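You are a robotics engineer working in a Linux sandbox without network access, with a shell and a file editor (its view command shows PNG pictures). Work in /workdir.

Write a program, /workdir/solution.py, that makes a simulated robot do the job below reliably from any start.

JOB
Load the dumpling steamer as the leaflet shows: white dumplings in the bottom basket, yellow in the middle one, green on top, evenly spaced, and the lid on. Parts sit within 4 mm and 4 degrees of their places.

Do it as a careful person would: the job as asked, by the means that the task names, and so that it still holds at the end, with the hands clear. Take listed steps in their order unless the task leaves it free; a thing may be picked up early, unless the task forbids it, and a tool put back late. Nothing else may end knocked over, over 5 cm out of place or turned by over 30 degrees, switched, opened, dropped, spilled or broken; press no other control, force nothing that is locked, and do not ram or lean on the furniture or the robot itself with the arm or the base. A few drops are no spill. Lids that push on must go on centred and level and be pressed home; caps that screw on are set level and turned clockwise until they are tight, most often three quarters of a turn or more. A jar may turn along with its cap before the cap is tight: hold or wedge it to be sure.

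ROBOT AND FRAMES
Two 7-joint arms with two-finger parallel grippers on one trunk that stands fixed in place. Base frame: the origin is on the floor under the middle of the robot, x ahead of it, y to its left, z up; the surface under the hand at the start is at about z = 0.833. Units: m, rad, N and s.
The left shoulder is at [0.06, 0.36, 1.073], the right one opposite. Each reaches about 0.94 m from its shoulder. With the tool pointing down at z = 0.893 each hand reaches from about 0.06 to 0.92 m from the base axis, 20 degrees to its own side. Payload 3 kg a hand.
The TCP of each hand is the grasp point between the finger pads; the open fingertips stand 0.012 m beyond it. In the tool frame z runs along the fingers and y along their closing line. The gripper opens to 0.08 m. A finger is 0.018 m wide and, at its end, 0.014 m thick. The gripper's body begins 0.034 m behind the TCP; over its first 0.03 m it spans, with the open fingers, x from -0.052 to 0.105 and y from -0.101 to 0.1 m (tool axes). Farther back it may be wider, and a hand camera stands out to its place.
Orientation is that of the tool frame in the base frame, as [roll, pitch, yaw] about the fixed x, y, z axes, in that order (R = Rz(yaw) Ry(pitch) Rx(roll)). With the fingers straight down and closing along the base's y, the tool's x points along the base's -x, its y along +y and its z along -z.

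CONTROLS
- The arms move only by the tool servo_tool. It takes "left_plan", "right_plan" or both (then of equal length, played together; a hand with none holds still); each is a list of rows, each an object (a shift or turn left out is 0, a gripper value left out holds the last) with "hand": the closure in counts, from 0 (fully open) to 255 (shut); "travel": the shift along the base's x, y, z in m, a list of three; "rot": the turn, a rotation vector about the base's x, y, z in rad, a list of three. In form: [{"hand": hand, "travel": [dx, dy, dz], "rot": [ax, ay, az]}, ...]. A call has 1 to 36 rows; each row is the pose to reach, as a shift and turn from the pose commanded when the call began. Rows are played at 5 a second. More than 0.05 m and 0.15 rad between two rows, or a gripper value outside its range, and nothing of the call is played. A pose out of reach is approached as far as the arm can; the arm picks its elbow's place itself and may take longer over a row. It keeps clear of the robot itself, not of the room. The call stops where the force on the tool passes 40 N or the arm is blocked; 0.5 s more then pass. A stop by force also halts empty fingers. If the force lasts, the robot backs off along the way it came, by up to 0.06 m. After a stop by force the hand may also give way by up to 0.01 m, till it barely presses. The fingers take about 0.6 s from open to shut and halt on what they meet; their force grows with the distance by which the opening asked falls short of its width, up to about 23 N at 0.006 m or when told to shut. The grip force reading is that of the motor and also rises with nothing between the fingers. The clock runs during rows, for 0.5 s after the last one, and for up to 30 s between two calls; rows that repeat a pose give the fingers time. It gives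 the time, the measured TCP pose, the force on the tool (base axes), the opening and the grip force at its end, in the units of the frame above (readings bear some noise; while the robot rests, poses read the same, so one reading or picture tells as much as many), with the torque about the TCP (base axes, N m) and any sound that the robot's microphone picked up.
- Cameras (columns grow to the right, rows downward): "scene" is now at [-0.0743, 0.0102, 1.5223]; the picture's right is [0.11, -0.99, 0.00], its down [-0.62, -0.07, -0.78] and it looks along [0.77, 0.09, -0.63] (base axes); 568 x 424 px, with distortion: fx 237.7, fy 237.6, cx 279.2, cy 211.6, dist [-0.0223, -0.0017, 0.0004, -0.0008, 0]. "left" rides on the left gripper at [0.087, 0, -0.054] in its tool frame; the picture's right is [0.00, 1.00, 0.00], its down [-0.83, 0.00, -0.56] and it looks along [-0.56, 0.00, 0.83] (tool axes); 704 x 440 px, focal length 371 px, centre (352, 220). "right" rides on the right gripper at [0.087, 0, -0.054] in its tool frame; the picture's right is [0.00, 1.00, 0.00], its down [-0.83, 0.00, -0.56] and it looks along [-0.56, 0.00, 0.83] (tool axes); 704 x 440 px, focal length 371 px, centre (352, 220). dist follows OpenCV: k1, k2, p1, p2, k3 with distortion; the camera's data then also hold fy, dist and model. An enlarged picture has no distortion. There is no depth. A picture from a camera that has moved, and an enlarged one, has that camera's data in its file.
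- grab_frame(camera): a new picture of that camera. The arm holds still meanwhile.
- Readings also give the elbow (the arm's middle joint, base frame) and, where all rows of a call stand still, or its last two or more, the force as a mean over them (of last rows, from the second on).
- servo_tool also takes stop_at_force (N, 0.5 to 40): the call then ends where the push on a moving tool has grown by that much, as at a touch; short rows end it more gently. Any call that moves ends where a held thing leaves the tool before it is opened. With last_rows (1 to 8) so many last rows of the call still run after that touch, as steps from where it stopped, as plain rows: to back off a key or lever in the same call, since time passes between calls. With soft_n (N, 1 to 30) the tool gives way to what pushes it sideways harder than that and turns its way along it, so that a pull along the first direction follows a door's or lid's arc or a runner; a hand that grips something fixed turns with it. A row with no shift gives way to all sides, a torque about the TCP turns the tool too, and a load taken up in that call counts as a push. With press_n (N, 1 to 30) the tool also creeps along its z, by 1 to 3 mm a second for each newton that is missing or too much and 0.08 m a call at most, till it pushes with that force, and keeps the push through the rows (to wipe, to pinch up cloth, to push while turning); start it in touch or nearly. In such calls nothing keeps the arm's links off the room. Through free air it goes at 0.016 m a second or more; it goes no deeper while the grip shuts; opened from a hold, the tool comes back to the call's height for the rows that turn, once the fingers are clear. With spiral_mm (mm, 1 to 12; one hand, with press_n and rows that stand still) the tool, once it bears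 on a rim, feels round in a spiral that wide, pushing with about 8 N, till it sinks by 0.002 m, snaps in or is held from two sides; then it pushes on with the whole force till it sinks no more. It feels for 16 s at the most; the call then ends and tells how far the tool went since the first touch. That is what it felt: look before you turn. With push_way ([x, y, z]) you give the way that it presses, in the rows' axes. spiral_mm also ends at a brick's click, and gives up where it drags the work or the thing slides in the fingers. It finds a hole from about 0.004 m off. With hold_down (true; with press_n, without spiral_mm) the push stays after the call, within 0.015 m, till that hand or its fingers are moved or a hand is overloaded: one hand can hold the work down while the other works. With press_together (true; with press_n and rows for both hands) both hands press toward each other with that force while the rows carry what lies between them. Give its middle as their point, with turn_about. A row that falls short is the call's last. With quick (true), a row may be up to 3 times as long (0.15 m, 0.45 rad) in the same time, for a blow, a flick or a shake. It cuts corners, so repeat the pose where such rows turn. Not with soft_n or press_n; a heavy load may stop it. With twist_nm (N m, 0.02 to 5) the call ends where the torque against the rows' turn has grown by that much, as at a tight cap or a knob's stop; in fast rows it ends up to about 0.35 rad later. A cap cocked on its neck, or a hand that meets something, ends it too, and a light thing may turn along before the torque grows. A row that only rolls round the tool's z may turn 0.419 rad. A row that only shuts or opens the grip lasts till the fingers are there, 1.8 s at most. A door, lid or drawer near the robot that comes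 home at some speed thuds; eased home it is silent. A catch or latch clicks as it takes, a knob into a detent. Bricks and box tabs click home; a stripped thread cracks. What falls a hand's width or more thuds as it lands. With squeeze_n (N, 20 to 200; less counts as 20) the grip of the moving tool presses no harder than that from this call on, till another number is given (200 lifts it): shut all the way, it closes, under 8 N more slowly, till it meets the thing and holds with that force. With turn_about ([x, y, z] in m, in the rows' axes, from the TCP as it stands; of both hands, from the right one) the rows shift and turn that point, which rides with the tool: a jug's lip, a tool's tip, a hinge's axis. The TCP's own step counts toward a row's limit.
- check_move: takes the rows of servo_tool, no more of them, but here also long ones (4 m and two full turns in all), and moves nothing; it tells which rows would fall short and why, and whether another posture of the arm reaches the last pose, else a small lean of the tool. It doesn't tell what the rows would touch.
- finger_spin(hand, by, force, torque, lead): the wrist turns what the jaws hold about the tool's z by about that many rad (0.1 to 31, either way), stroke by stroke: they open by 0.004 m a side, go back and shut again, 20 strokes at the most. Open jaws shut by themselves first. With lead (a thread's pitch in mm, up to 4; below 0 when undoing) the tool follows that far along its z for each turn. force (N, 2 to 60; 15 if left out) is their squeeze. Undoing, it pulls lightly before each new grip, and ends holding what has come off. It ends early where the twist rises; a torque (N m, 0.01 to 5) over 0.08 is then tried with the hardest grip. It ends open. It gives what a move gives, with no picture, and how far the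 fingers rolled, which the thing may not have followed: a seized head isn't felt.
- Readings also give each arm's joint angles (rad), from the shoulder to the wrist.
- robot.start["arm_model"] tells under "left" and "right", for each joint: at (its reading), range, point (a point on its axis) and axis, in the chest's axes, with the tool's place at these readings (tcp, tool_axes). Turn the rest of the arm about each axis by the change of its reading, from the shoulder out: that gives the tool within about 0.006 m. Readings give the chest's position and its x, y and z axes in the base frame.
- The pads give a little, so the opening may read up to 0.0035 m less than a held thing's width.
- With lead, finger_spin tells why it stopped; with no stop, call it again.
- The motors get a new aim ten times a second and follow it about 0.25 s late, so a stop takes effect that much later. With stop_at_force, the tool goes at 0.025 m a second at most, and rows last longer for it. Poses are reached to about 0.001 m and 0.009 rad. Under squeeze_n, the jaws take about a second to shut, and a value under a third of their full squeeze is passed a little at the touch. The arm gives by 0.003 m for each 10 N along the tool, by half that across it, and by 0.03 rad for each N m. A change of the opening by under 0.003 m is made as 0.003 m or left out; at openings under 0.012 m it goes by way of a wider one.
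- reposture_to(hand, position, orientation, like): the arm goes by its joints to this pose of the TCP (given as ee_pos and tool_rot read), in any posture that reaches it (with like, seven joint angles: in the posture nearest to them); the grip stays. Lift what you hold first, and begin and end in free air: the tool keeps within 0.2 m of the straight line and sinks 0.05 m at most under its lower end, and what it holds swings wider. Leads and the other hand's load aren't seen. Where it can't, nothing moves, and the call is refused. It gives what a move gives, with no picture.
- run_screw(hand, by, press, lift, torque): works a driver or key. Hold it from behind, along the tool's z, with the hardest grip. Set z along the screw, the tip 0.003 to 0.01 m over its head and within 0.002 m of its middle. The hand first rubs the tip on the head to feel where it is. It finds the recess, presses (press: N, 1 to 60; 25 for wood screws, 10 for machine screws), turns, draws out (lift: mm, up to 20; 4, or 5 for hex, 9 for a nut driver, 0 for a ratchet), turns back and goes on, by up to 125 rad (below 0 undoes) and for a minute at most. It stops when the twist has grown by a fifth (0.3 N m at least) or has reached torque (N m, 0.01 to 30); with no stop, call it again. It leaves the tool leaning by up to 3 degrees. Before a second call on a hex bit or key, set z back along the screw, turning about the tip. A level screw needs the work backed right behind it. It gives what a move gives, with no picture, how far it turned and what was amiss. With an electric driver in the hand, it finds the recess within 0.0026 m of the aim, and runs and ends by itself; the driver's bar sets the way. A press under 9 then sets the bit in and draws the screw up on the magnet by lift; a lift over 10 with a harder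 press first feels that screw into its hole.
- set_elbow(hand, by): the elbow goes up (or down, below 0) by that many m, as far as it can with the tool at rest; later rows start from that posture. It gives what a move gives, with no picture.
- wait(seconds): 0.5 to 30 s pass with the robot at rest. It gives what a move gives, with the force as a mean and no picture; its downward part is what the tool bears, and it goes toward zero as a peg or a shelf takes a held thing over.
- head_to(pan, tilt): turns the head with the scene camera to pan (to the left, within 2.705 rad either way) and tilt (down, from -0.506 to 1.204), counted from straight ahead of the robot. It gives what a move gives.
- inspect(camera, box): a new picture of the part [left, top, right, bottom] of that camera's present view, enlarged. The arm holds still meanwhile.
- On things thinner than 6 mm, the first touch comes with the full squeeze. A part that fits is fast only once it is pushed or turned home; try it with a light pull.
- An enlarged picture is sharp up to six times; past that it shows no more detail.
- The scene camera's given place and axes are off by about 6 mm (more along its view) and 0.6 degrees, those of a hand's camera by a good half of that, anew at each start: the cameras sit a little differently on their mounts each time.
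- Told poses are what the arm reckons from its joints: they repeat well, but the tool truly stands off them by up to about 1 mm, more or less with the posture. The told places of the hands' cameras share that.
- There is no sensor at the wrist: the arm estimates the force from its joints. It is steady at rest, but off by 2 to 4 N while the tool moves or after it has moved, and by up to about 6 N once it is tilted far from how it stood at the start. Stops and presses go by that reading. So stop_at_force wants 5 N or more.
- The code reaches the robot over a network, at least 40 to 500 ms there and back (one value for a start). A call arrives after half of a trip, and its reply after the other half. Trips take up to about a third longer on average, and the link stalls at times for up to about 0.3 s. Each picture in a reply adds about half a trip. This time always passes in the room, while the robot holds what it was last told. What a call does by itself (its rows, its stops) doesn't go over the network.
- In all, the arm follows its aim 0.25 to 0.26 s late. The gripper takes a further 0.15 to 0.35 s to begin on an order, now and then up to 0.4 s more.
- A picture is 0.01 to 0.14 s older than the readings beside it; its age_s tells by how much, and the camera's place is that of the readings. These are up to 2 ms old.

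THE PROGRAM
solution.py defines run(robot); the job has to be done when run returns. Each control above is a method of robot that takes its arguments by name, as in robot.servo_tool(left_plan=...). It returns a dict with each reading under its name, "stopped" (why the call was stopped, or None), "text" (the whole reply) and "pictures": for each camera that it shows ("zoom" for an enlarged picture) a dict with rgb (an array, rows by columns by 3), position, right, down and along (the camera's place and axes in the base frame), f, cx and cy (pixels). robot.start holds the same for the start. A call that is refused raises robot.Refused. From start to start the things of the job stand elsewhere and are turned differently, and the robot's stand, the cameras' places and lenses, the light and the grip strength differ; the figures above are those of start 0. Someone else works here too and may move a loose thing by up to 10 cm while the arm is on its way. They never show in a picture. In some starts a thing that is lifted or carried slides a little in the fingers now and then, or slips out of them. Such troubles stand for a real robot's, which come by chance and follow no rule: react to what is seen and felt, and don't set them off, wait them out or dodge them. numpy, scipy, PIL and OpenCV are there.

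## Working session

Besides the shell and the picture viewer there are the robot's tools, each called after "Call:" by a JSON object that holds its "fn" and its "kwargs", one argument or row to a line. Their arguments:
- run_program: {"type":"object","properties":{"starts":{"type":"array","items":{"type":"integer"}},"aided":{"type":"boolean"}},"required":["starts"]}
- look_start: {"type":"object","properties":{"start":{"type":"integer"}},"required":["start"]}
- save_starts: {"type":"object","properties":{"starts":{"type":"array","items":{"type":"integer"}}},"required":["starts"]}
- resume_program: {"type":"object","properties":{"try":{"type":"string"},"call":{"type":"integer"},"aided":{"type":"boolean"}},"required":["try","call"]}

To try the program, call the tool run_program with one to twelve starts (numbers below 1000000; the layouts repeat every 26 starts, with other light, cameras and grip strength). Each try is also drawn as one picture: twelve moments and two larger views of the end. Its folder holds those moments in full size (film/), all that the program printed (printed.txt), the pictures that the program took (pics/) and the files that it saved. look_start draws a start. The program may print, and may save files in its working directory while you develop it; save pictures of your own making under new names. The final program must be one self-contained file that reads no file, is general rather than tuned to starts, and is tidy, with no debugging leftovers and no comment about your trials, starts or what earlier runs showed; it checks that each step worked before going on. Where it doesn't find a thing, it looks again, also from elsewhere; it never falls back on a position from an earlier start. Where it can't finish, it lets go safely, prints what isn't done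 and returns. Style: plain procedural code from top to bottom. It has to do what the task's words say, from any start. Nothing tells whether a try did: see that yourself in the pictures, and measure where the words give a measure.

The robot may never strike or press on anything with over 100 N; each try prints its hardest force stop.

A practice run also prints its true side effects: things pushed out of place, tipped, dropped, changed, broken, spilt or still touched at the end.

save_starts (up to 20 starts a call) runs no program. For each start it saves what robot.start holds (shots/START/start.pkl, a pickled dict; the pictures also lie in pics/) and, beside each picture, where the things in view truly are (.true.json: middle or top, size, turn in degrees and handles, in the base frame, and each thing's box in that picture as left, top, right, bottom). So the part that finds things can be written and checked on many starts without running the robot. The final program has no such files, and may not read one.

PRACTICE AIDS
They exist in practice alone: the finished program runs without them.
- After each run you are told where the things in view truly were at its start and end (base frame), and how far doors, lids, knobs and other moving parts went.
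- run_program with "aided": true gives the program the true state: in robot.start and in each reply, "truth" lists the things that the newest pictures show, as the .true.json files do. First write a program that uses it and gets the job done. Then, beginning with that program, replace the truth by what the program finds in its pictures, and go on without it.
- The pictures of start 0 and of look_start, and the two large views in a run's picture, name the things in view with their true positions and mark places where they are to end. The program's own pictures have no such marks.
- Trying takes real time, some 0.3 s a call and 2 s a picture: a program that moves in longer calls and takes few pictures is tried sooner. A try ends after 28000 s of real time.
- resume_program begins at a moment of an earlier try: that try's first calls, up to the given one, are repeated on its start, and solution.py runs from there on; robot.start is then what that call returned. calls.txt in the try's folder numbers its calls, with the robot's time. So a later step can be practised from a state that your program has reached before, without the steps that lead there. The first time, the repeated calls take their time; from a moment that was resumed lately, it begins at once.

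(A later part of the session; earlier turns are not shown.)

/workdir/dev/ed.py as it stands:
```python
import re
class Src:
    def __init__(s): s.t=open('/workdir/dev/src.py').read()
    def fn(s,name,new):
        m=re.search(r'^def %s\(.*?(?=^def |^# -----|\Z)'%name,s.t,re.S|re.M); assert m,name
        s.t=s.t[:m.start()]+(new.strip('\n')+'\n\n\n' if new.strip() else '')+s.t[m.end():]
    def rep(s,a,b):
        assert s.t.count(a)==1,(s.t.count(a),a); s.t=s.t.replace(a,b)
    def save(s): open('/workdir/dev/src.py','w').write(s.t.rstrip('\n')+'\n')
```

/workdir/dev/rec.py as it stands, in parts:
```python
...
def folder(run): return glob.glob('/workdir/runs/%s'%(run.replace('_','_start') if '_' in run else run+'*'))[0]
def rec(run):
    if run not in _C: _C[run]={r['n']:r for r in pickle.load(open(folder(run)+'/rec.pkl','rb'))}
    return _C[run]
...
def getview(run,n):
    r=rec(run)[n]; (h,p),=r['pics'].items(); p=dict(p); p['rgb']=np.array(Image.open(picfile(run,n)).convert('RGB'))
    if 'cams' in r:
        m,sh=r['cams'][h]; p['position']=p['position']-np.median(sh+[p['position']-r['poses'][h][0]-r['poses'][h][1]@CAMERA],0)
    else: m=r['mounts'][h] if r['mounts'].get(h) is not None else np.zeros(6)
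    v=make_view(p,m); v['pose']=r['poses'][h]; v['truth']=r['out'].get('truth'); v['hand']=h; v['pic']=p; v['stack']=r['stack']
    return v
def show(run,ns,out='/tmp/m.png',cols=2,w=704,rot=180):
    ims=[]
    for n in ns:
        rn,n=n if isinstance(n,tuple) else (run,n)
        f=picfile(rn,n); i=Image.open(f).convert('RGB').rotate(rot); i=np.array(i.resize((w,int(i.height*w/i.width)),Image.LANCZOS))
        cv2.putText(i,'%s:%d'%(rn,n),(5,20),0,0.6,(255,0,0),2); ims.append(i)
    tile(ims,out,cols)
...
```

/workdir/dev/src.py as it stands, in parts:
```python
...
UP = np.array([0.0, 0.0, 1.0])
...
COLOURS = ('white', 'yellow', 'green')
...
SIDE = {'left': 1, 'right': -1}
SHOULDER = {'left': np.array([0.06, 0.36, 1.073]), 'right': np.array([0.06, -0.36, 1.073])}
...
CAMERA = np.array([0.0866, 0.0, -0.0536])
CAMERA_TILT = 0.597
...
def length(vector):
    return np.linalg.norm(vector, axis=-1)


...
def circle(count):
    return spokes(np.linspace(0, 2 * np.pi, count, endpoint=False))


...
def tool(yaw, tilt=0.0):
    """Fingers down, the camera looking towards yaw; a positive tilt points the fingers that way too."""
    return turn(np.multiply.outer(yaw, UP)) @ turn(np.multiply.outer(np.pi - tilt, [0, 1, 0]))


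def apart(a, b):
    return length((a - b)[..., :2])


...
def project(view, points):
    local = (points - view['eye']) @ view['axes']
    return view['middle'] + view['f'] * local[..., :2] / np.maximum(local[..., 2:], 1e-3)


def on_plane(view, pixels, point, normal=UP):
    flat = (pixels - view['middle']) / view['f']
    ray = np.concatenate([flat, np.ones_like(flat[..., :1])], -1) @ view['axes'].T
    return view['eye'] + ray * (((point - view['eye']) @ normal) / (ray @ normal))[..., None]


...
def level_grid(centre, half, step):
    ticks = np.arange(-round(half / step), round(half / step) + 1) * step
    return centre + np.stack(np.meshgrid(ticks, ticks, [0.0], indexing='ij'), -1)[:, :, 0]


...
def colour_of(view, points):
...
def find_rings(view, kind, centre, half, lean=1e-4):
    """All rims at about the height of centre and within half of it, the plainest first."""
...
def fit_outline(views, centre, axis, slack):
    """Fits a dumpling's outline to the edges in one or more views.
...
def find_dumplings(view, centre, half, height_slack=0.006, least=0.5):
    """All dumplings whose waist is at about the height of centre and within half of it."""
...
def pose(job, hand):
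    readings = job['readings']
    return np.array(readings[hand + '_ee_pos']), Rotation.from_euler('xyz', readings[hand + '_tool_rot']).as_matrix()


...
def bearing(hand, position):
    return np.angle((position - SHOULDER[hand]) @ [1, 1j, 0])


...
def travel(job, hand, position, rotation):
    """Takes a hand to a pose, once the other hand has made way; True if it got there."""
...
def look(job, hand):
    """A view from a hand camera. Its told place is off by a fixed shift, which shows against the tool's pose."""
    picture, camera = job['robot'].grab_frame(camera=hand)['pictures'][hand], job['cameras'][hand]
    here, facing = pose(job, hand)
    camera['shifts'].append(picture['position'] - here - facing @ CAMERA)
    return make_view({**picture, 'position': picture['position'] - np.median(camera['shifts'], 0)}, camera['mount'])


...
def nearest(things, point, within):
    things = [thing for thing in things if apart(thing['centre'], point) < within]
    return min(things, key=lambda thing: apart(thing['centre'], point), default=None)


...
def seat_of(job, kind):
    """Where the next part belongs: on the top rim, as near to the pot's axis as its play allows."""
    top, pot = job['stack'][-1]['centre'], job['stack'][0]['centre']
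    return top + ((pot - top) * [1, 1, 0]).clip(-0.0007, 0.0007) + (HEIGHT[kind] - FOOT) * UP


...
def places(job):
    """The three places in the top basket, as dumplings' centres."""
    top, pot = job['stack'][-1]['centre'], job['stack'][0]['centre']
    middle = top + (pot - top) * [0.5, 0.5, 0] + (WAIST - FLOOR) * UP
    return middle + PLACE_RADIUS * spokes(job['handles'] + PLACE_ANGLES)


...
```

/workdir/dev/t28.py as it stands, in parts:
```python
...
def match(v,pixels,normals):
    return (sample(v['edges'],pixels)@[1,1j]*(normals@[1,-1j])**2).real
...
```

```bash
cd /workdir/dev; cat > t46.py <<'E'
import re,glob,sys,numpy as np
np.set_printoptions(precision=1,suppress=True,linewidth=200)
num=lambda s:np.array([float(x) for x in re.findall(r'-?\d+\.?\d*(?:e-?\d+)?',s)])
rows=[]
for a in sys.argv[1:]:
  for d in sorted(glob.glob('/workdir/runs/%s*'%a)):
    L=open(d+'/log.txt').read().split('\n'); plan=None; basket=None
    for l in L:
        m=re.search(r'> carry_dumpling  PLAN (\w+) <(\w+) \[(.*?)\] lean (\S+).* pick (\S+)/(\S+) put (\S+)/(\S+) depth (\S+) .*target \[(.*?)\] final True',l)
        if m: plan=m; b0=basket; continue
        if '> carry_dumpling' in l: plan=None
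        m=re.search(r'= <basket \[(.*?)\]',l)
        if m: basket=num(m[1]); continue
        m=re.search(r'= <(white|yellow|green) \[(.*?)\]',l)
        if m and plan:
            c=num(m[2])-basket; t=num(plan[10])-b0
            if np.hypot(*(c-t)[:2])<0.01:
                y=np.radians(float(plan[7])); e=(c-t)*1e3
                rows.append((d[-11:],plan[1],float(plan[4]),float(plan[6]),float(plan[8]),float(plan[9])*1e3,e[0]*np.cos(y)+e[1]*np.sin(y),-e[0]*np.sin(y)+e[1]*np.cos(y),(float(plan[7])-float(plan[5])+180)%360-180,num(plan[3])[2]>0.9)); plan=None
rows.sort(key=lambda r:(r[4],r[5]))
for r in rows:
    if np.hypot(r[6],r[7])>1.2 or abs(r[4])>5: print('%s %5s lean %4.1f pick %3d put %3d depth %4.1f  along %5.1f lat %5.1f turn %4d %s'%r)
E_=np.array([r[6:8] for r in rows]); print(len(rows),E_.mean(0),E_.std(0),np.percentile(np.hypot(*E_.T),[50,80,90,95,100]))
E
python t46.py 024 017
```

```text
024_start14  left lean  0.0 pick -14 put -14 depth 10.5  along  -1.0 lat   0.3 turn  135 False
017_start16  left lean  0.0 pick -14 put -14 depth 10.5  along   0.2 lat   0.9 turn   60 False
024_start10  left lean  0.0 pick  -8 put  -8 depth  9.0  along   0.4 lat  -0.4 turn  -55 False
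024_start10  left lean  0.0 pick  -8 put  -8 depth  9.0  along   0.3 lat  -0.2 turn  -15 False
024_start14  left lean  0.0 pick  -8 put  -8 depth  9.0  along   0.2 lat  -0.3 turn   65 False
024_start15  left lean  0.0 pick  -8 put  -8 depth  9.0  along   0.6 lat  -0.1 turn  -55 False
024_start15  left lean  0.0 pick  -8 put  -8 depth  9.0  along  -0.0 lat  -0.1 turn  -50 False
024_start15  left lean  0.0 pick  -8 put  -8 depth  9.0  along   0.1 lat  -0.2 turn  -10 False
024_start22  left lean 22.3 pick  14 put  -8 depth  9.0  along  -0.2 lat  -0.6 turn  -75 False
024_start22  left lean  0.0 pick  -8 put  -8 depth  9.0  along  -0.3 lat   0.0 turn    5 False
024_start22  left lean  0.0 pick  -8 put  -8 depth  9.0  along   0.6 lat  -0.3 turn  -50 False
024_start24 right lean 22.4 pick  14 put  -8 depth  9.0  along  -0.7 lat   0.2 turn   35 False
024_start24 right lean  0.0 pick  -8 put  -8 depth  9.0  along  -0.2 lat  -0.2 turn   20 False
/024_start4  left lean  0.0 pick  -8 put  -8 depth  9.0  along  -2.1 lat   0.6 turn  -40 False
/024_start4  left lean  0.0 pick  -8 put  -8 depth  9.0  along  -0.8 lat   0.7 turn   40 False
/024_start4  left lean  0.0 pick  -8 put  -8 depth  9.0  along  -0.6 lat   0.6 turn  -25 False
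/024_start8  left lean  0.0 pick  -8 put  -8 depth  9.0  along  -0.7 lat   0.0 turn -130 False
/024_start9  left lean  0.0 pick  -8 put  -8 depth  9.0  along   0.4 lat   0.2 turn  -55 False
/024_start9  left lean  0.0 pick  -8 put  -8 depth  9.0  along   0.0 lat   0.1 turn  -50 False
/024_start9  left lean  0.0 pick  -8 put  -8 depth  9.0  along  -0.0 lat  -0.4 turn  100 False
/017_start0  left lean  0.0 pick  -8 put  -8 depth  9.0  along   0.5 lat   0.2 turn   25 False
/017_start0  left lean  0.0 pick  -8 put  -8 depth  9.0  along  -0.4 lat   0.7 turn  -50 False
/017_start0  left lean  0.0 pick  -8 put  -8 depth  9.0  along  -0.9 lat  -0.1 turn   25 False
/017_start0  left lean  0.0 pick  -8 put  -8 depth  9.0  along  -0.1 lat  -0.9 turn  110 False
017_start11 right lean 22.6 pick  15 put  -8 depth  9.0  along  -1.5 lat  -0.0 turn  -55 False
017_start11 right lean  0.0 pick  -8 put  -8 depth  9.0  along   1.4 lat  -0.1 turn   25 False
017_start16  left lean  0.0 pick  -8 put  -8 depth  9.0  along  -1.1 lat   0.5 turn  -55 False
017_start16  left lean  0.0 pick  -8 put  -8 depth  9.0  along  -0.6 lat   0.1 turn  100 False
017_start16  left lean  0.0 pick  -8 put  -8 depth  9.0  along  -0.3 lat   0.0 turn -110 False
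/017_start3  left lean  0.0 pick  -8 put  -8 depth  9.0  along   0.7 lat  -0.3 turn  -60 False
/017_start3  left lean  0.0 pick  -8 put  -8 depth  9.0  along   0.0 lat  -0.4 turn  160 False
/017_start3  left lean  0.0 pick  -8 put  -8 depth  9.0  along  -0.1 lat   0.3 turn   85 False
024_start19  left lean  0.0 pick  -4 put  -4 depth  6.0  along   1.6 lat  -1.3 turn  -55 False
024_start19  left lean 27.4 pick  23 put  -4 depth  7.5  along  -1.4 lat  -1.0 turn   30 False
024_start19  left lean  0.0 pick   4 put   4 depth  6.0  along   2.3 lat  -0.5 turn -115 False
017_start16  left lean  0.0 pick   4 put   4 depth  7.5  along   1.1 lat   0.5 turn   10 False
024_start10  left lean  0.0 pick   8 put   8 depth  9.0  along   0.3 lat   0.1 turn   10 False
024_start10  left lean  0.0 pick   8 put   8 depth  9.0  along   0.4 lat  -0.3 turn -105 False
024_start14  left lean  0.0 pick   8 put   8 depth  9.0  along   0.3 lat   0.2 turn   10 False
024_start14  left lean  0.0 pick   8 put   8 depth  9.0  along   0.5 lat   0.7 turn   10 False
024_start14  left lean  0.0 pick   8 put   8 depth  9.0  along   1.1 lat  -0.5 turn   15 False
024_start15  left lean  0.0 pick   8 put   8 depth  9.0  along   0.9 lat  -0.4 turn   10 False
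024_start15  left lean  0.0 pick   8 put   8 depth  9.0  along   0.2 lat  -0.7 turn -105 False
024_start22  left lean  0.0 pick   8 put   8 depth  9.0  along   0.2 lat  -0.9 turn   15 False
024_start22  left lean  0.0 pick   8 put   8 depth  9.0  along   1.3 lat  -0.7 turn -115 False
024_start24 right lean  0.0 pick   8 put   8 depth  9.0  along   0.2 lat   0.7 turn  -40 False
024_start24 right lean  0.0 pick   8 put   8 depth  9.0  along   0.8 lat  -0.2 turn   90 False
024_start24 right lean  0.0 pick   8 put   8 depth  9.0  along  -0.0 lat  -0.2 turn   90 False
024_start24 right lean  0.0 pick   8 put   8 depth  9.0  along   0.3 lat   1.0 turn  -35 False
024_start24 right lean  0.0 pick   8 put   8 depth  9.0  along  -0.5 lat  -0.7 turn   75 False
/024_start4  left lean 27.6 pick  36 put   8 depth  9.0  along  -0.4 lat   0.9 turn  -25 False
/024_start4  left lean  0.0 pick   8 put   8 depth  9.0  along  -0.9 lat  -0.2 turn -115 False
/024_start9  left lean  0.0 pick   8 put   8 depth  9.0  along  -1.1 lat  -0.1 turn   10 False
/024_start9  left lean  0.0 pick   8 put   8 depth  9.0  along   0.0 lat   0.4 turn   15 False
/017_start0  left lean  0.0 pick   8 put   8 depth  9.0  along   1.5 lat   0.2 turn   10 False
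/017_start0  left lean  0.0 pick   8 put   8 depth  9.0  along   0.2 lat  -0.2 turn  165 False
017_start11 right lean  0.0 pick   8 put   8 depth  9.0  along  -0.5 lat   0.5 turn  -40 False
017_start11 right lean  0.0 pick   8 put   8 depth  9.0  along  -0.2 lat   0.2 turn   85 False
017_start11 right lean  0.0 pick   8 put   8 depth  9.0  along  -0.9 lat   0.6 turn  -60 False
017_start11 right lean  0.0 pick   8 put   8 depth  9.0  along  -0.1 lat  -0.4 turn   80 False
017_start16  left lean  0.0 pick   8 put   8 depth  9.0  along   0.2 lat   0.9 turn    5 False
/017_start3  left lean  0.0 pick   8 put   8 depth  9.0  along  -0.3 lat   0.7 turn    5 False
/017_start3  left lean  0.0 pick   8 put   8 depth  9.0  along   1.3 lat  -0.5 turn   10 False
/017_start3  left lean  0.0 pick   8 put   8 depth  9.0  along  -0.3 lat   0.4 turn    0 False
024_start17 right lean  0.0 pick  11 put  11 depth  9.0  along   0.1 lat  -0.5 turn   70 False
024_start10  left lean  0.0 pick  11 put  11 depth 10.5  along   0.6 lat   0.3 turn   15 False
024_start15  left lean  0.0 pick  11 put  11 depth 10.5  along   1.5 lat   0.6 turn  -75 False
024_start17 right lean 17.4 pick  28 put  11 depth 10.5  along   0.6 lat  -0.6 turn -110 False
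024_start17  left lean  0.0 pick  11 put  11 depth 10.5  along   1.4 lat   0.5 turn   20 False
024_start17 right lean  0.0 pick  11 put  11 depth 10.5  along  -0.1 lat  -1.1 turn   80 False
024_start17  left lean  0.0 pick  11 put  11 depth 10.5  along  -0.4 lat  -0.1 turn   15 False
024_start19  left lean  0.0 pick  11 put  11 depth 10.5  along  -0.7 lat  -0.8 turn    5 True
024_start19  left lean  0.0 pick  11 put  11 depth 10.5  along   1.7 lat  -1.1 turn    0 False
024_start19  left lean  0.0 pick  11 put  11 depth 10.5  along  -0.2 lat  -0.9 turn    5 True
024_start22  left lean  0.0 pick  11 put  11 depth 10.5  along   0.4 lat  -0.0 turn   15 False
024_start22  left lean  0.0 pick  11 put  11 depth 10.5  along   1.0 lat  -0.4 turn   25 False
024_start24 right lean  0.0 pick  11 put  11 depth 10.5  along   1.5 lat   0.6 turn  -30 False
/024_start4  left lean  0.0 pick  11 put  11 depth 10.5  along  -0.8 lat  -0.4 turn    5 False
/024_start8 right lean  0.0 pick  11 put  11 depth 10.5  along   1.1 lat   0.4 turn  -30 False
/024_start8  left lean  0.0 pick  11 put  11 depth 10.5  along   1.4 lat   0.2 turn   20 False
/024_start8 right lean  0.0 pick  11 put  11 depth 10.5  along  -0.5 lat  -0.7 turn   85 False
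/024_start9  left lean  0.0 pick  11 put  11 depth 10.5  along   1.0 lat  -0.3 turn   20 False
/017_start0  left lean  0.0 pick  11 put  11 depth 10.5  along   1.1 lat   0.2 turn   15 False
/017_start0  left lean  0.0 pick  11 put  11 depth 10.5  along   0.5 lat   0.3 turn    0 False
017_start11 right lean  0.0 pick  11 put  11 depth 10.5  along   0.5 lat   0.3 turn  -40 False
017_start16  left lean  0.0 pick  11 put  11 depth 10.5  along   0.2 lat  -0.0 turn -110 False
024_start10  left lean  0.0 pick  14 put  14 depth 10.5  along   0.8 lat  -0.1 turn    5 False
024_start15  left lean  0.0 pick  14 put  14 depth 10.5  along   0.8 lat  -0.1 turn   25 False
024_start19  left lean  0.0 pick  14 put  14 depth 10.5  along   2.0 lat  -1.1 turn   10 False
024_start19  left lean  0.0 pick  14 put  14 depth 10.5  along   2.0 lat  -1.3 turn   25 False
/024_start8  left lean  0.0 pick  14 put  14 depth 10.5  along   0.1 lat   0.2 turn   10 False
/024_start8 right lean  0.0 pick  14 put  14 depth 10.5  along  -0.2 lat  -0.3 turn   70 False
017_start16  left lean  0.0 pick  14 put  14 depth 10.5  along  -0.2 lat  -0.4 turn    5 False
128 [ 0.2 -0.1] [0.8 0.5] [0.7 1.1 1.5 1.7 2.4]
```

```bash
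cd /workdir; cat > /tmp/e.py <<'E'
import sys; sys.path.insert(0,'/workdir/dev')
from ed import Src
s=Src()
s.fn('level_camera','''
def level_camera(job, hand):
    """Finds how a camera is tipped: a thing seen from above at two turns of the hand has to be found at one place."""
    for thing in sorted(job['things'], key=lambda thing: apart(thing['centre'], SHOULDER[hand]))[:3]:
        point, seen, levers = thing['centre'], [], []
        for aside in (-1.5, 1.5):
            rotation = tool(bearing(hand, point) + SIDE[hand] * (aside - np.pi / 4), -CAMERA_TILT)
            travel(job, hand, point + 0.33 * UP - rotation @ CAMERA, rotation)
            view, (here, facing) = look(job, hand), pose(job, hand)
            found = nearest(find_dumplings(view, point, 0.02) if thing['kind'] in COLOURS
                            else find_rings(view, thing['kind'], point, 0.02), point, 0.012)
            if found is not None:
                seen.append(on_plane(view, project(view, found['centre']), point))
                levers.append(np.cross(view['axes'].T[:2], point - here)[:, :2].T)
        if len(seen) == 2 and apart(*seen) < 0.012:
            tip = np.r_[np.linalg.lstsq(levers[1] - levers[0], (seen[0] - seen[1])[:2], rcond=0.1)[0], 0]
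            job['cameras'][hand]['mount'] += np.r_[np.cross(tip, view['axes'].T @ facing @ CAMERA), tip]
            return
''')
s.rep('''    """Whether the top part sits level and right down on the one below, within play of where it belongs."""
    top = job['stack'][-1]
    seat = seat_of({'stack': job['stack'][:-1]}, top['kind'])
    return abs(top['centre'][2] - seat[2]) < 0.003 and top['axis'][2] > np.cos(0.035) and apart(top['centre'], seat) < play
''','''    """Whether the top part sits level and right down on the one below, within play of its seat and the pot's axis."""
    pot, top = job['stack'][0], job['stack'][-1]
    seat = seat_of({'stack': job['stack'][:-1]}, top['kind'])
    return (abs(top['centre'][2] - seat[2]) < 0.003 and top['axis'][2] > np.cos(0.035)
            and apart(top['centre'], seat) < play and apart(top['centre'], pot['centre']) < play + 0.0007)
''')
s.rep('''        targets, strays = [], list(job['inside'])
        for place in places(job):
            dumpling = nearest([d for d in strays if d['axis'] is UP], place, min(0.0024 + 0.0003 * corrections, 0.0036))
''','''        targets, strays = [], list(job['inside'])
        play = min(0.0026 + 0.0003 * corrections, 0.004) - apart(job['stack'][-1]['centre'], job['stack'][0]['centre']) / 2
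        for place in places(job):
            dumpling = nearest([d for d in strays if d['axis'] is UP], place, play)
''')
s.save()
E
python /tmp/e.py; grep -B22 -A22 "> put_back" runs/024_start15/log.txt | grep -v "\. grab" | cut -c1-200
```

```text
217  398.3   < look_closely <yellow [ 0.6843 -0.1897  0.8501] lean 0.0 sup 0.97 crown 0.77> [err [0.3 0.3 0.1] yaw -49.0 tilt 0] cpu 0.5
217  398.3   < plan_dumpling PLAN right <yellow [ 0.6843 -0.1897  0.8501] lean 0.0 sup 0.97 crown 0.77> [err [0.3 0.3 0.1] yaw -49.0 tilt 0] pick 15/0 put 30/0 depth 0.0060 merit -0.0038 target [0.730
217  398.3   > carry_dumpling  PLAN right <yellow [ 0.6843 -0.1897  0.8501] lean 0.0 sup 0.97 crown 0.77> [err [0.3 0.3 0.1] yaw -49.0 tilt 0] pick 15/0 put 30/0 depth 0.0060 merit -0.0038 target [0.7
218  400.3     . servo right 1 [ 0.7293 -0.1814  0.9321] 10/-17 open 46.3 ff 0.1 F [-1.  -2.8  0. ]   
219  401.5         . servo right 3 [ 0.6843 -0.1895  0.932 ] 15/0 open 46.3 ff 0.0 F [ 0.2 -3.5 -0.6]   
220  402.4         . servo right 1 [ 0.6845 -0.1895  0.9064] 15/-0 open 46.3 ff 0.1 F [-0.9 -2.7 -0.5]   
221  402.4     < sight_dumpling [-0.      0.0001  0.0003] cpu 0.1
222  403.5         . servo right 1 [ 0.6844 -0.1895  0.9066] 15/0 open 46.3 ff 0.0 F [-0.9 -2.8 -0.2]   
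223  406.3         . servo right 11 [ 0.6845 -0.1902  0.8564] 15/-0 open 46.3 ff 0.1 F [ 0.3 -3.1  0.4]   
223  406.3     < lower -0.0000 cpu 0.0
224  407.3       . servo right 1 [ 0.684  -0.1902  0.8564] 15/-0 open 37.2 ff 0.0 F [-0.4 -2.6  0.5]   
225  408.6       . servo right 1 [ 0.6839 -0.1903  0.8562] 15/-0 open 34.8 ff 1.0 F [-0.2 -2.7  0.4] STOP stopped in row 1 (right hand): the held thing left the tool;  
225  408.6     < grip_gently True cpu 0.0
226  410.2       . servo right 5 [ 0.6836 -0.1901  0.9016] 15/-0 open 34.8 ff 1.4 F [-1.1 -2.1 -1.4]   
227  410.2     < holding True cpu 0.1
228  412.7         . servo right 8 [ 0.6844 -0.1903  1.046 ] 15/-0 open 34.8 ff 0.4 F [ 0.6 -2.6 -1.5]   
229  415.9         . servo right 13 [0.7242 0.0438 1.0461] 30/-0 open 34.8 ff 1.5 F [-0.4 -1.4 -1.4]   
230  415.9     < holding False cpu 0.1
230  415.9     > put_back  right ([ 0.6839 -0.1903  0.8562], 15/-0) 0.0410
231  419.2           . servo right 12 [ 0.6839 -0.1903  1.0458] 16/0 open 34.8 ff 0.7 F [ 0.  -1.3 -0.1]   
232  421.2           . servo right 7 [ 0.6843 -0.1901  0.9061] 15/-0 open 34.8 ff 1.2 F [-1.6 -2.4 -0.5]   
233  421.2       < holding True cpu 0.1
234  422.3           . servo right 1 [ 0.6835 -0.1901  0.9048] 15/-1 open 34.8 ff 1.0 F [-1.3 -2.4 -0.5]   
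235  425.6           . servo right 10 [ 0.6842 -0.1902  0.8555] 15/-0 open 34.8 ff 1.5 F [ 0.1 -2.6  0.3]   
235  425.6       < lower 0.0003 cpu 0.0
236  426.8       . servo right 1 [ 0.6843 -0.1899  0.8545] 15/-0 open 40.8 ff 0.1 F [-0.2 -2.8 -0.6]   
237  428.7         . servo right 6 [ 0.684  -0.1901  0.9054] 15/-0 open 40.8 ff 0.0 F [-0.2 -1.3 -1.1]   
237  428.7     < put_back None cpu 0.1
237  428.7   < carry_dumpling False cpu 0.5
237  428.7   > look_at_stack  right None 1
238  430.3         . servo right 5 [ 0.684  -0.1899  1.1038] 15/-0 open 40.8 ff 0.0 F [ 0.4 -2.2 -2.1]   
239  435.5         . servo right 23 [0.6939 0.1015 1.1063] 150/-34 open 40.8 ff 0.0 F [-1.1 -0.3  0.8]   
240  435.5   < look_at_stack True cpu 0.4
240  435.5         = <basket [0.7591 0.0645 1.001 ] lean 0.5 sup 1.00 grain 0.9> [err [0.1 0.5 0. ] yaw 1.0 tilt 0] 
240  435.5         = <yellow [0.759  0.0993 0.9648] lean 0.0 sup 0.92 crown 0.58> [err [-0.   0.3 -0.2] yaw -140.0 tilt 0] off 0.2
240  435.5   > survey  yellow 2
241  437.8         . servo right 2 [0.6949 0.1012 1.1701] 150/-34 open 40.8 ff 0.0 F [-0.2  0.  -0.5]   
242  443.4         . servo right 25 [ 0.5998 -0.1336  1.1696] 0/-0 open 40.8 ff 0.1 F [-0.1 -2.3 -0.5]   
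```

```bash
cd /workdir; for d in runs/024_*; do echo "$d  held-alarms $(grep -c 'held thing' $d/log.txt)  holdingFalse $(grep -c 'holding False' $d/log.txt) closely $(grep -c '> look_closely' $d/log.txt)"; done; grep -h "held_part" runs/024_*/log.txt | cut -c1-120 | grep -v "\[-0.  0. -1.\]\|\[ 0.  0. -1.\]" | head -50
```

```text
runs/024_start10  held-alarms 2  holdingFalse 0 closely 13
runs/024_start14  held-alarms 3  holdingFalse 0 closely 14
runs/024_start15  held-alarms 6  holdingFalse 1 closely 14
runs/024_start17  held-alarms 5  holdingFalse 0 closely 13
runs/024_start19  held-alarms 10  holdingFalse 0 closely 17
runs/024_start22  held-alarms 10  holdingFalse 0 closely 15
runs/024_start24  held-alarms 2  holdingFalse 0 closely 13
runs/024_start4  held-alarms 8  holdingFalse 0 closely 14
runs/024_start8  held-alarms 7  holdingFalse 0 closely 13
runs/024_start9  held-alarms 1  holdingFalse 0 closely 14
169  296.6     < held_part ([ 0.0016  0.068  -0.0158], [ 0.007 -0.005 -1.   ]) cpu 0.3
398  713.7     < held_part ([-0.0062  0.      0.0173], [ 0.5    0.    -0.866]) cpu 0.2
423  768.6     < held_part ([-0.0086 -0.      0.0144], [ 0.766   0.     -0.6428]) cpu 0.1
 57  107.1     < held_part ([ 0.0006  0.0695 -0.003 ], [ 0.0326  0.0035 -0.9995]) cpu 0.3
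 62  112.7     < held_part ([0.0002 0.0688 0.0064], [ 0.0295  0.0013 -0.9996]) cpu 0.3
175  315.1     < held_part ([ 0.0001  0.0681 -0.0121], [ 0.0229 -0.0429 -0.9988]) cpu 0.3
320  589.0     < held_part ([ 0.0005 -0.0688 -0.01  ], [ 0.007  -0.0023 -1.    ]) cpu 0.2
431  779.8     < held_part ([0.0039 0.     0.0177], [-0.342   0.     -0.9397]) cpu 0.2
393  702.6     < held_part ([0.0043 0.     0.0176], [-0.342   0.     -0.9397]) cpu 0.2
219  466.4     < held_part ([ 0.0015  0.0686 -0.0151], [ 0.0306  0.0059 -0.9995]) cpu 0.2
410  871.8     < held_part ([ 0.0011 -0.0685 -0.0172], [ 0.0257  0.0116 -0.9996]) cpu 0.2
572 1212.3     < held_part ([-0.0091 -0.      0.014 ], [ 0.766   0.     -0.6428]) cpu 0.1
453  928.1     < held_part ([0.0043 0.     0.0175], [-0.342   0.     -0.9397]) cpu 0.2
 55  104.9     < held_part ([ 0.0021 -0.0689 -0.0158], [ 0.0145  0.0027 -0.9999]) cpu 0.3
389  694.7     < held_part ([-0.0066 -0.      0.0162], [ 0.6018  0.     -0.7986]) cpu 0.2
424  825.9     < held_part ([-0.007  0.     0.016], [ 0.6018  0.     -0.7986]) cpu 0.1
412  775.5     < held_part ([0.0043 0.     0.0181], [-0.342   0.     -0.9397]) cpu 0.2
424  827.5     < held_part ([0.0038 0.     0.0178], [-0.342   0.     -0.9397]) cpu 0.2
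```

```bash
cd /workdir/dev; sed -n '/^ 4[89] /,/^ 7[0-1] /p' ../runs/024_start14/log.txt | grep -v "\. grab" | cut -c1-170; python - <<'E'
from rec import *
show('024_15',[227,230,233,('024_14',57),('024_14',62)],cols=3,w=600)
E
```

```text
 48   88.8           . servo left 1 [0.5986 0.2485 0.9444] -105/-0 open 29.7 ff 0.0 F [ 0.2 -0.1  0.3]   
 49   88.8     < sight_ring [-0.0006  0.0005  0.    ] cpu 0.1
 50   90.2         . servo left 3 [0.5977 0.2488 0.9246] -105/0 open 29.7 ff 0.2 F [ 0.7 -0.4  0.8]   
 51   93.0         . servo left 11 [0.5986 0.2493 0.8742] -105/-0 open 29.7 ff 0.1 F [-0.1  0.5  0.5]   
 51   93.0     < lower -0.0000 cpu 0.0
 52   94.2     . servo left 1 [0.5986 0.2492 0.8743] -105/-0 open 5.7 ff 41.0 F [-0.2  0.2  0.6]   
 53   95.4       . servo left 3 [0.5986 0.2496 0.8939] -105/0 open 5.7 ff 41.2 F [ 0.2  0.5 -1.3]   
 53   95.4     < holding True cpu 0.0
 54   96.9         . servo left 4 [0.599  0.2496 0.9634] -105/-0 open 5.7 ff 40.9 F [ 0.3  0.  -1.2]   
 55  100.5         . servo left 15 [ 0.7419 -0.0006  0.9642] -15/0 open 5.7 ff 40.7 F [ 0.   0.6 -1.6]   
 56  100.5     < held_part ([-0.      0.069  -0.0134], [-0.  0. -1.]) cpu 0.3
 57  101.7         . servo left 1 [ 0.7419 -0.0017  0.9639] -14/-0 open 5.7 ff 40.6 F [-0.1  0.6 -1.1]   
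 58  103.5         . servo left 6 [ 0.7419 -0.0008  0.9383] -15/0 open 5.7 ff 40.7 F [ 0.  -0.1  1.2]   
 58  103.5     < lower 0.0007 cpu 0.0
 58  103.5     < holding True cpu 0.0
 59  104.7     . servo left 1 [ 0.742  -0.0005  0.9375] -15/0 open 29.7 ff 0.0 F [0.1 0.3 0.7]   
 60  106.6       . servo left 6 [ 0.7418 -0.0005  0.9875] -15/0 open 29.7 ff 0.0 F [ 0.7 -0.9 -0.4]   
 60  106.6   < carry_part None cpu 0.6
 60  106.6   > look_at_stack  left basket
 61  107.6         . servo left 2 [ 0.7421 -0.0007  1.056 ] -15/0 open 29.7 ff 0.0 F [ 0.7  0.2 -0.9]   
 62  111.8         . servo left 18 [0.7224 0.001  1.0567] -120/-34 open 29.7 ff 0.1 F [-0.7  1.1 -1.9]   
 63  111.8   < look_at_stack True cpu 0.4
 63  111.8         = <basket [0.7595 0.0662 0.9514] lean 0.5 sup 1.00 grain 0.9> [err [ 0.5  1.2 -0.6] yaw 1.0 tilt 0] 
 63  111.8   < seated True cpu 0.0
 63  111.8 < stack_part True cpu 4.0
 63  111.8       TRUTH [('bamboo ba', [0.759, 0.065, 0.924], 1.0, 0), ('steamer p', [0.76, 0.065, 0.868], 0.0, 0)]
 63  111.8 > fill_basket  white
 63  111.8   > survey  white 3
 63  111.8       > park  left
 64  113.6           . servo left 3 [0.7118 0.0061 1.1691] -120/-34 open 29.7 ff 0.1 F [-1.3 -0.1 -1.5]   
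 65  118.2           . servo left 20 [0.44   0.6004 1.1707] 0/-0 open 29.7 ff 0.1 F [ 0.8 -0.5  0.3]   
 65  118.2       < park True cpu 0.0
 66  121.4         . servo right 13 [ 0.6    -0.1347  1.1708] -0/-0 open 80.1 ff 0.1 F [-2.7 -2.5 -0.3]   
 67  121.4   < survey True cpu 2.1
 67  121.4         = whi(0.687,-0.141) yel(0.621,-0.136) yel(0.682,-0.207) gre(0.616,-0.202) gre(0.692,-0.076) yel(0.758,-0.080) whi(0.589,-0.044) gre(0.754,-0.146) whi(0
 67  121.4   < plan_dumpling PLAN left <white [ 0.5891 -0.0437  0.842 ] lean 0.0 sup 0.93> [err [ 4.1  1.3 -4. ] yaw 9.0 tilt 21] pick -35/-4 put -90/-4 depth 0.0075 meri
 67  121.4   > look_closely  left <white [ 0.5891 -0.0437  0.842 ] lean 0.0 sup 0.93> [err [ 4.1  1.3 -4. ] yaw 9.0 tilt 21] 0
 67  121.4       > park  right
 68  128.0           . servo right 13 [ 0.4393 -0.6003  1.1689] 0/0 open 80.1 ff 0.0 F [ 1.5  0.1 -0.7]   
 68  128.0       < park True cpu 0.0
 69  132.4         . servo left 17 [ 0.5792 -0.0485  1.17  ] -50/-17 open 29.7 ff 0.0 F [-0.9  0.4 -1.6]   
 70  134.4         . servo left 7 [ 0.6195 -0.0787  0.9247] -50/-17 open 29.7 ff 0.0 F [-0.8  0.2 -1.9]   Traceback (most recent call last):
  File "<stdin>", line 2, in <module>
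  File "/workdir/dev/rec.py", line 27, in show
    f=picfile(rn,n); i=Image.open(f).convert('RGB').rotate(rot); i=np.array(i.resize((w,int(i.height*w/i.width)),Image.LANCZOS))
  File "/workdir/dev/rec.py", line 15, in picfile
    return files[len(files)-len(ns)+ns.index(n)]
                                    ~~~~~~~~^^^
ValueError: 57 is not in list
```

View /tmp/m.png

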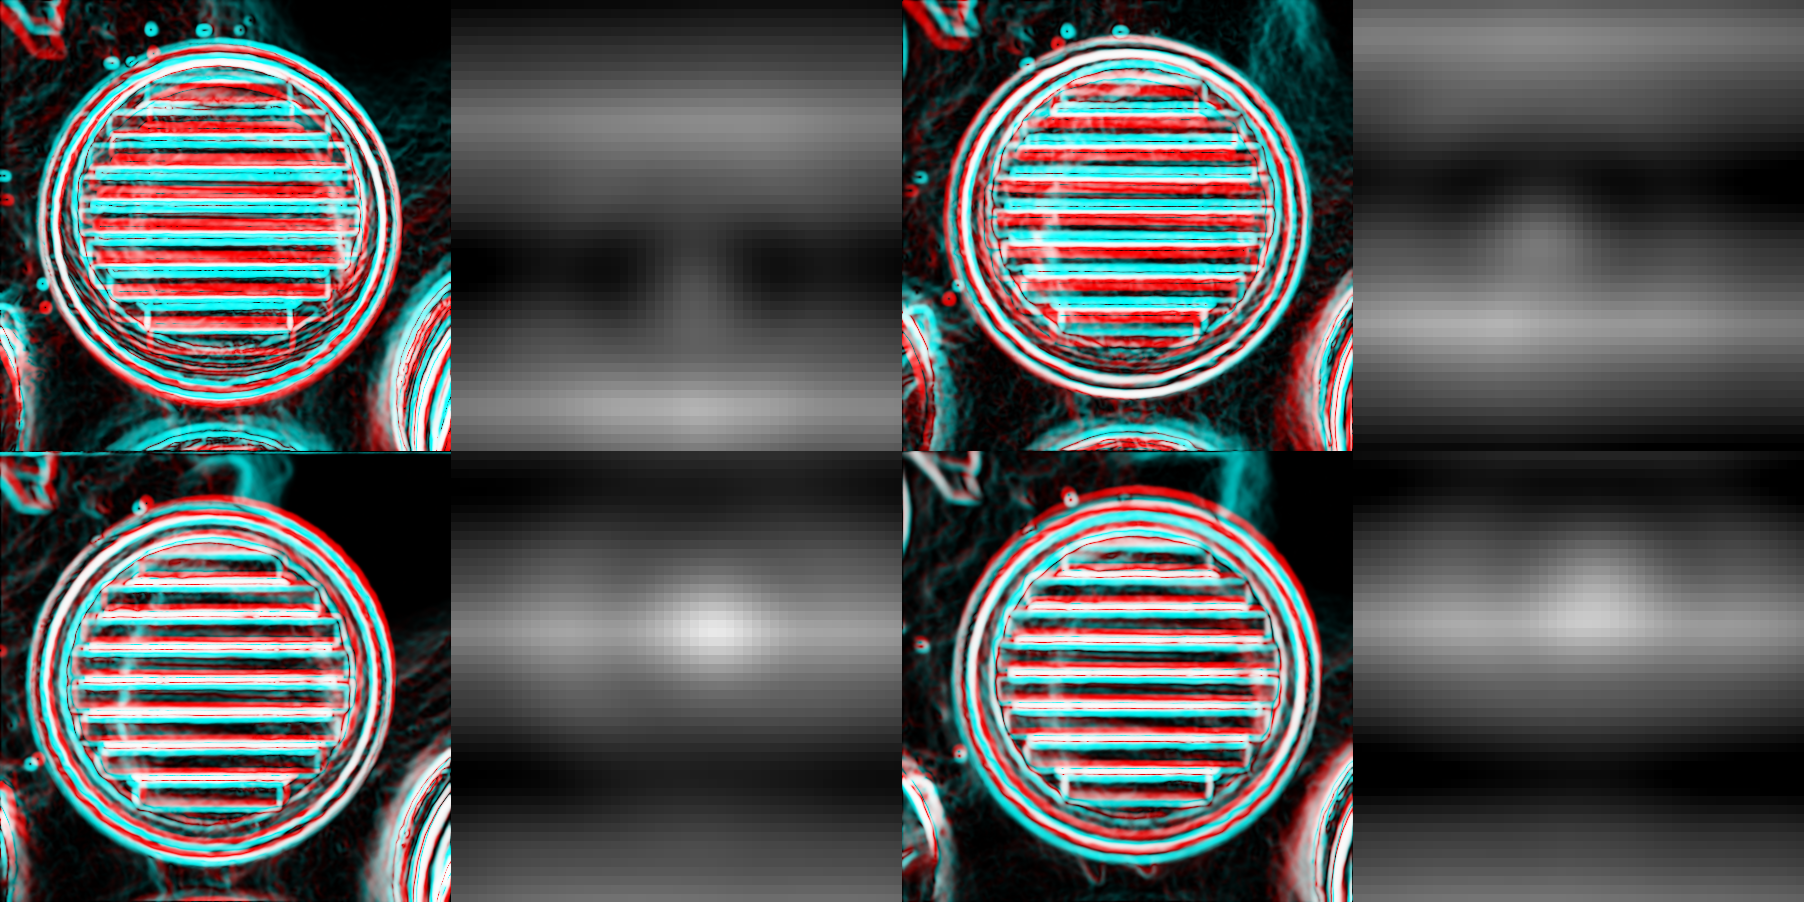

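```bash
cd /workdir/dev; f=$(grep -l "0.0695 -0.003 " ../runs/024_*/log.txt); echo $f; sed -n '/^ 49 /,/^ 72 /p' $f | grep -v "\. grab" | cut -c1-170; s=$(echo $f | sed 's/.*start\([0-9]*\).*/\1/'); python - <<E
from rec import *
show('024_15',[227,230,233,('024_$s',57),('024_$s',62)],cols=3,w=600)
E
```

```text
../runs/024_start15/log.txt
 49   94.1     < sight_ring [-0.0007  0.0003  0.    ] cpu 0.1
 50   95.6         . servo left 3 [0.5976 0.2481 0.9249] -105/-0 open 30.2 ff 0.0 F [-0.3  0.8  0.7]   
 51   98.4         . servo left 11 [0.5975 0.248  0.8744] -105/-0 open 30.2 ff 0.0 F [-0.3  0.4  0.6]   
 51   98.4     < lower -0.0001 cpu 0.0
 52   99.8     . servo left 1 [0.5977 0.248  0.8746] -105/-0 open 6.0 ff 27.5 F [-0.2  0.4  0.8]   
 53  101.0       . servo left 3 [0.5976 0.2482 0.8944] -105/-0 open 6.0 ff 27.3 F [ 0.4 -0.1 -1.2]   
 53  101.0     < holding True cpu 0.0
 54  102.6         . servo left 5 [0.5975 0.2481 0.9783] -105/-0 open 5.5 ff 26.7 F [-1.   0.7 -1.8]   
 55  106.3         . servo left 15 [ 0.743  -0.0029  0.978 ] -14/-0 open 5.5 ff 26.4 F [-2.1  1.3 -0.5]   
 56  107.1         . servo left 1 [ 0.743  -0.0022  0.9638] -14/-0 open 5.5 ff 26.8 F [-1.8  1.1 -0.7]   
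 57  107.1     < held_part ([ 0.0006  0.0695 -0.003 ], [ 0.0326  0.0035 -0.9995]) cpu 0.3
 58  109.1         . servo left 1 [ 0.7433 -0.0033  0.9628] -14/-2 open 5.5 ff 26.9 F [-0.6  1.6 -0.2]   
 59  110.6         . servo left 4 [ 0.7439 -0.0034  0.9573] -14/-1 open 5.5 ff 27.0 F [-1.2  0.9  0.7] STOP stopped in row 4 (left hand): the force on the tool changed   
 60  111.7         . servo left 2 [ 0.7438 -0.0031  0.9573] -14/-1 open 5.5 ff 27.0 F [-0.7  0.5  1.1] STOP stopped in row 2 (left hand): the force on the tool changed   
 60  111.7     < lower 0.0096 cpu 0.0
 61  112.7       . servo left 2 [ 0.7437 -0.0031  0.9754] -14/-2 open 5.5 ff 26.8 F [-0.5  1.4 -1.8]   
 61  112.7     < holding True cpu 0.0
 62  112.7     < held_part ([0.0002 0.0688 0.0064], [ 0.0295  0.0013 -0.9996]) cpu 0.3
 63  113.9         . servo left 1 [ 0.7435 -0.0023  0.975 ] -14/-2 open 5.5 ff 26.6 F [ 0.   0.6 -1.4]   
 64  115.3         . servo left 4 [ 0.7438 -0.002   0.9574] -14/-2 open 5.5 ff 26.2 F [-0.5  1.  -0.1]   
 64  115.3     < lower 0.0001 cpu 0.0
 64  115.3     < holding True cpu 0.0
 65  116.6     . servo left 1 [ 0.7434 -0.0019  0.9572] -14/-2 open 29.5 ff 0.2 F [-0.6  1.1  0.6]   
 66  118.4       . servo left 6 [ 0.7435 -0.0018  1.0074] -14/-1 open 29.5 ff 0.1 F [-0.7  0.9 -1. ]   
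 66  118.4   < carry_part None cpu 0.9
 66  118.4   > look_at_stack  left basket
 67  119.5         . servo left 2 [0.7393 0.0003 1.0567] -14/-1 open 29.5 ff 0.1 F [ 0.5  0.8 -0.1]   
 68  123.7         . servo left 18 [0.7222 0.0008 1.0558] -120/-35 open 29.5 ff 0.0 F [-0.1  2.  -0.3]   
 69  123.7   < look_at_stack True cpu 0.3
 69  123.7         = <basket [0.759  0.0645 0.9513] lean 0.1 sup 1.00 grain 0.4> [err [-1.  -0.5 -0.7] yaw 1.0 tilt 0] 
 69  123.7   < seated True cpu 0.0
 69  123.7 < stack_part True cpu 4.3
 69  123.7       TRUTH [('bamboo ba', [0.76, 0.065, 0.924], 1.0, 0), ('steamer p', [0.76, 0.065, 0.868], 0.0, 0)]
 69  123.7 > fill_basket  white
 69  123.7   > survey  white 3
 69  123.7       > park  left
 70  125.4           . servo left 3 [0.7133 0.0061 1.1692] -120/-35 open 29.5 ff 0.1 F [-0.9  1.3 -0.7]   
 71  130.0           . servo left 20 [0.4403 0.5995 1.1701] 0/0 open 29.5 ff 0.0 F [0.3 0.1 1. ]   
 71  130.0       < park True cpu 0.0
 72  134.0         . servo right 13 [ 0.5986 -0.1364  1.1697] -0/0 open 79.9 ff 0.1 F [ 0.3 -0.8 -0.8]   
```

View /tmp/m.png

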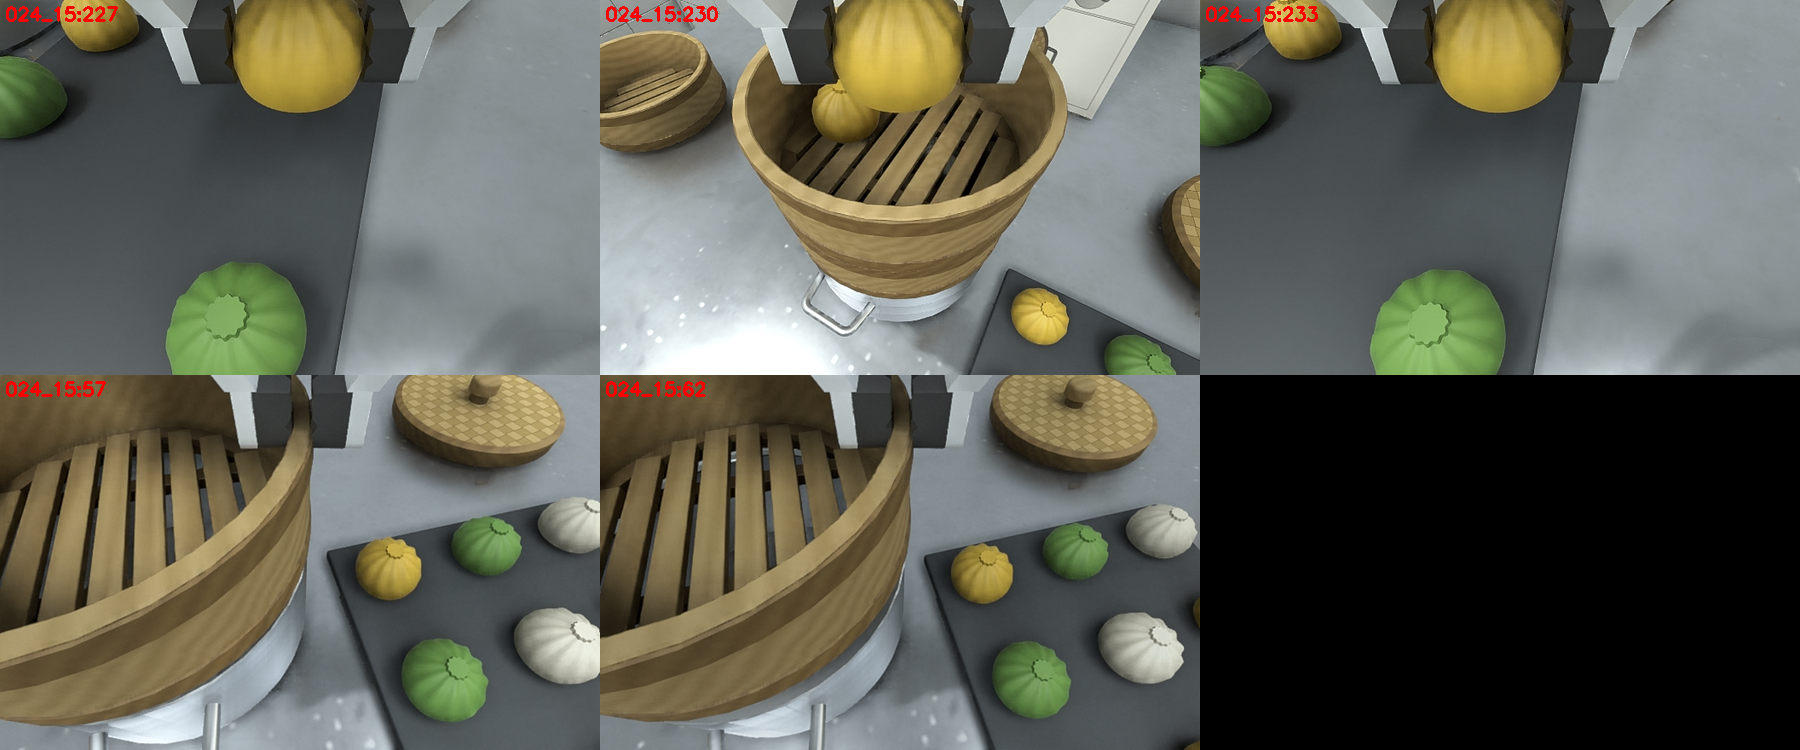

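```bash
cd /workdir/dev; export OMP_NUM_THREADS=1 OPENBLAS_NUM_THREADS=1; cat > t47.py <<'E'
from rec import *
import re
def loads(run):
    L=open(folder(run)+'/log.txt').read().split('\n'); out=[]; cur=None
    for l in L:
        m=re.search(r'> carry_dumpling  PLAN (\w+) <(\w+) .* put (\S+)/(\S+) depth (\S+) ',l)
        if m: cur=(m[2],float(m[4]),float(m[5]))
        if '> carry_part' in l: cur=None
        m=re.match(r' *(\d+) .*< holding (\w+)',l)
        if m and cur: out.append((int(m[1]),cur,m[2]))
    return out
res=[]
for run in sys.argv[1:]:
    for n,(kind,tilt,depth),ans in loads(run):
        if not rec(run)[n]['pics']: continue
        v=getview(run,n); here,facing=v['pose']
        axis=facing@tool(0.0,np.radians(tilt)).T@UP; c=here+facing@(depth*UP)
        held=any(kind in t['name'] and length(np.array(t['centre'])-c)<0.02 for t in v['truth'])
        s=max(fit_outline([v],c-sag*UP,axis,0.003)[1] for sag in (0,0.006))
        spots=c+0.011*circle(5)@v['axes'].T
        cols=[colour_of(v,p+level_grid(np.zeros(3),0.002,0.001)@v['axes'].T) for p in spots]
        res.append((run,n,kind,held,s,cols,here[2]))
pickle.dump(res,open('/tmp/h_%s.pkl'%sys.argv[1],'wb'))
E
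(python t47.py 024_19 024_24 024_22 024_4 024_8 021_0 021_5 022_0 & python t47.py 024_9 024_10 024_14 024_15 024_17 021_12 022_12 022_5; wait); python - <<'E'
import pickle,numpy as np,collections
R=pickle.load(open('/tmp/h_024_19.pkl','rb'))+pickle.load(open('/tmp/h_024_9.pkl','rb'))
for k in ('white','yellow','green'):
    for held in (True,False):
        S=sorted((r[4],r[0],r[1],''.join(c[0] if c!='grey' else '.' for c in r[5])) for r in R if r[2]==k and r[3]==held)
        if S: print(k,held,len(S),[('%.2f'%s[0],)+s[1:] for s in (S[:8] if held else S[-5:])], collections.Counter(s[3] for s in S).most_common(8))
E
```

```text
white True 100 [('0.27', '022_5', 120, '..w..'), ('0.29', '022_5', 117, 'wwwww'), ('0.39', '022_0', 256, 'wwwww'), ('0.44', '024_15', 87, 'wwwww'), ('0.51', '024_8', 127, 'wwwww'), ('0.51', '021_12', 245, '....w'), ('0.53', '024_24', 132, 'wwwww'), ('0.53', '021_0', 229, 'wwwww')] [('wwwww', 78), ('w.www', 10), ('w..ww', 5), ('.....', 2), ('...ww', 2), ('..w..', 1), ('....w', 1), ('.w.w.', 1)]
white False 30 [('0.30', '021_0', 146, '.....'), ('0.30', '021_0', 201, '.....'), ('0.31', '022_0', 104, '.....'), ('0.32', '021_0', 89, '.....'), ('0.41', '022_5', 218, '.w...')] [('.....', 11), ('.w...', 3), ('...w.', 3), ('.bb..', 2), ('b....', 1), ('g....', 1), ('....w', 1), ('gg...', 1)]
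yellow True 69 [('0.36', '024_15', 230, 'yyyyy'), ('0.42', '024_15', 259, 'yyyyy'), ('0.47', '024_10', 250, 'yyyyy'), ('0.52', '024_4', 225, 'yyyyy'), ('0.55', '024_10', 197, 'yyyyy'), ('0.57', '024_15', 203, 'yyyyy'), ('0.58', '024_4', 277, 'yyyyy'), ('0.59', '024_15', 227, 'yyyyy')] [('yyyyy', 66), ('ybyyy', 2), ('bbyyy', 1)]
green True 70 [('0.42', '024_19', 484, 'ggggg'), ('0.48', '024_8', 351, 'ggggg'), ('0.54', '024_15', 373, 'ggggg'), ('0.55', '024_4', 338, 'ggggg'), ('0.57', '024_19', 538, 'ggggg'), ('0.57', '024_15', 348, 'ggggg'), ('0.58', '024_15', 398, 'ggggg'), ('0.58', '024_17', 361, 'ggggg')] [('ggggg', 70)]
```

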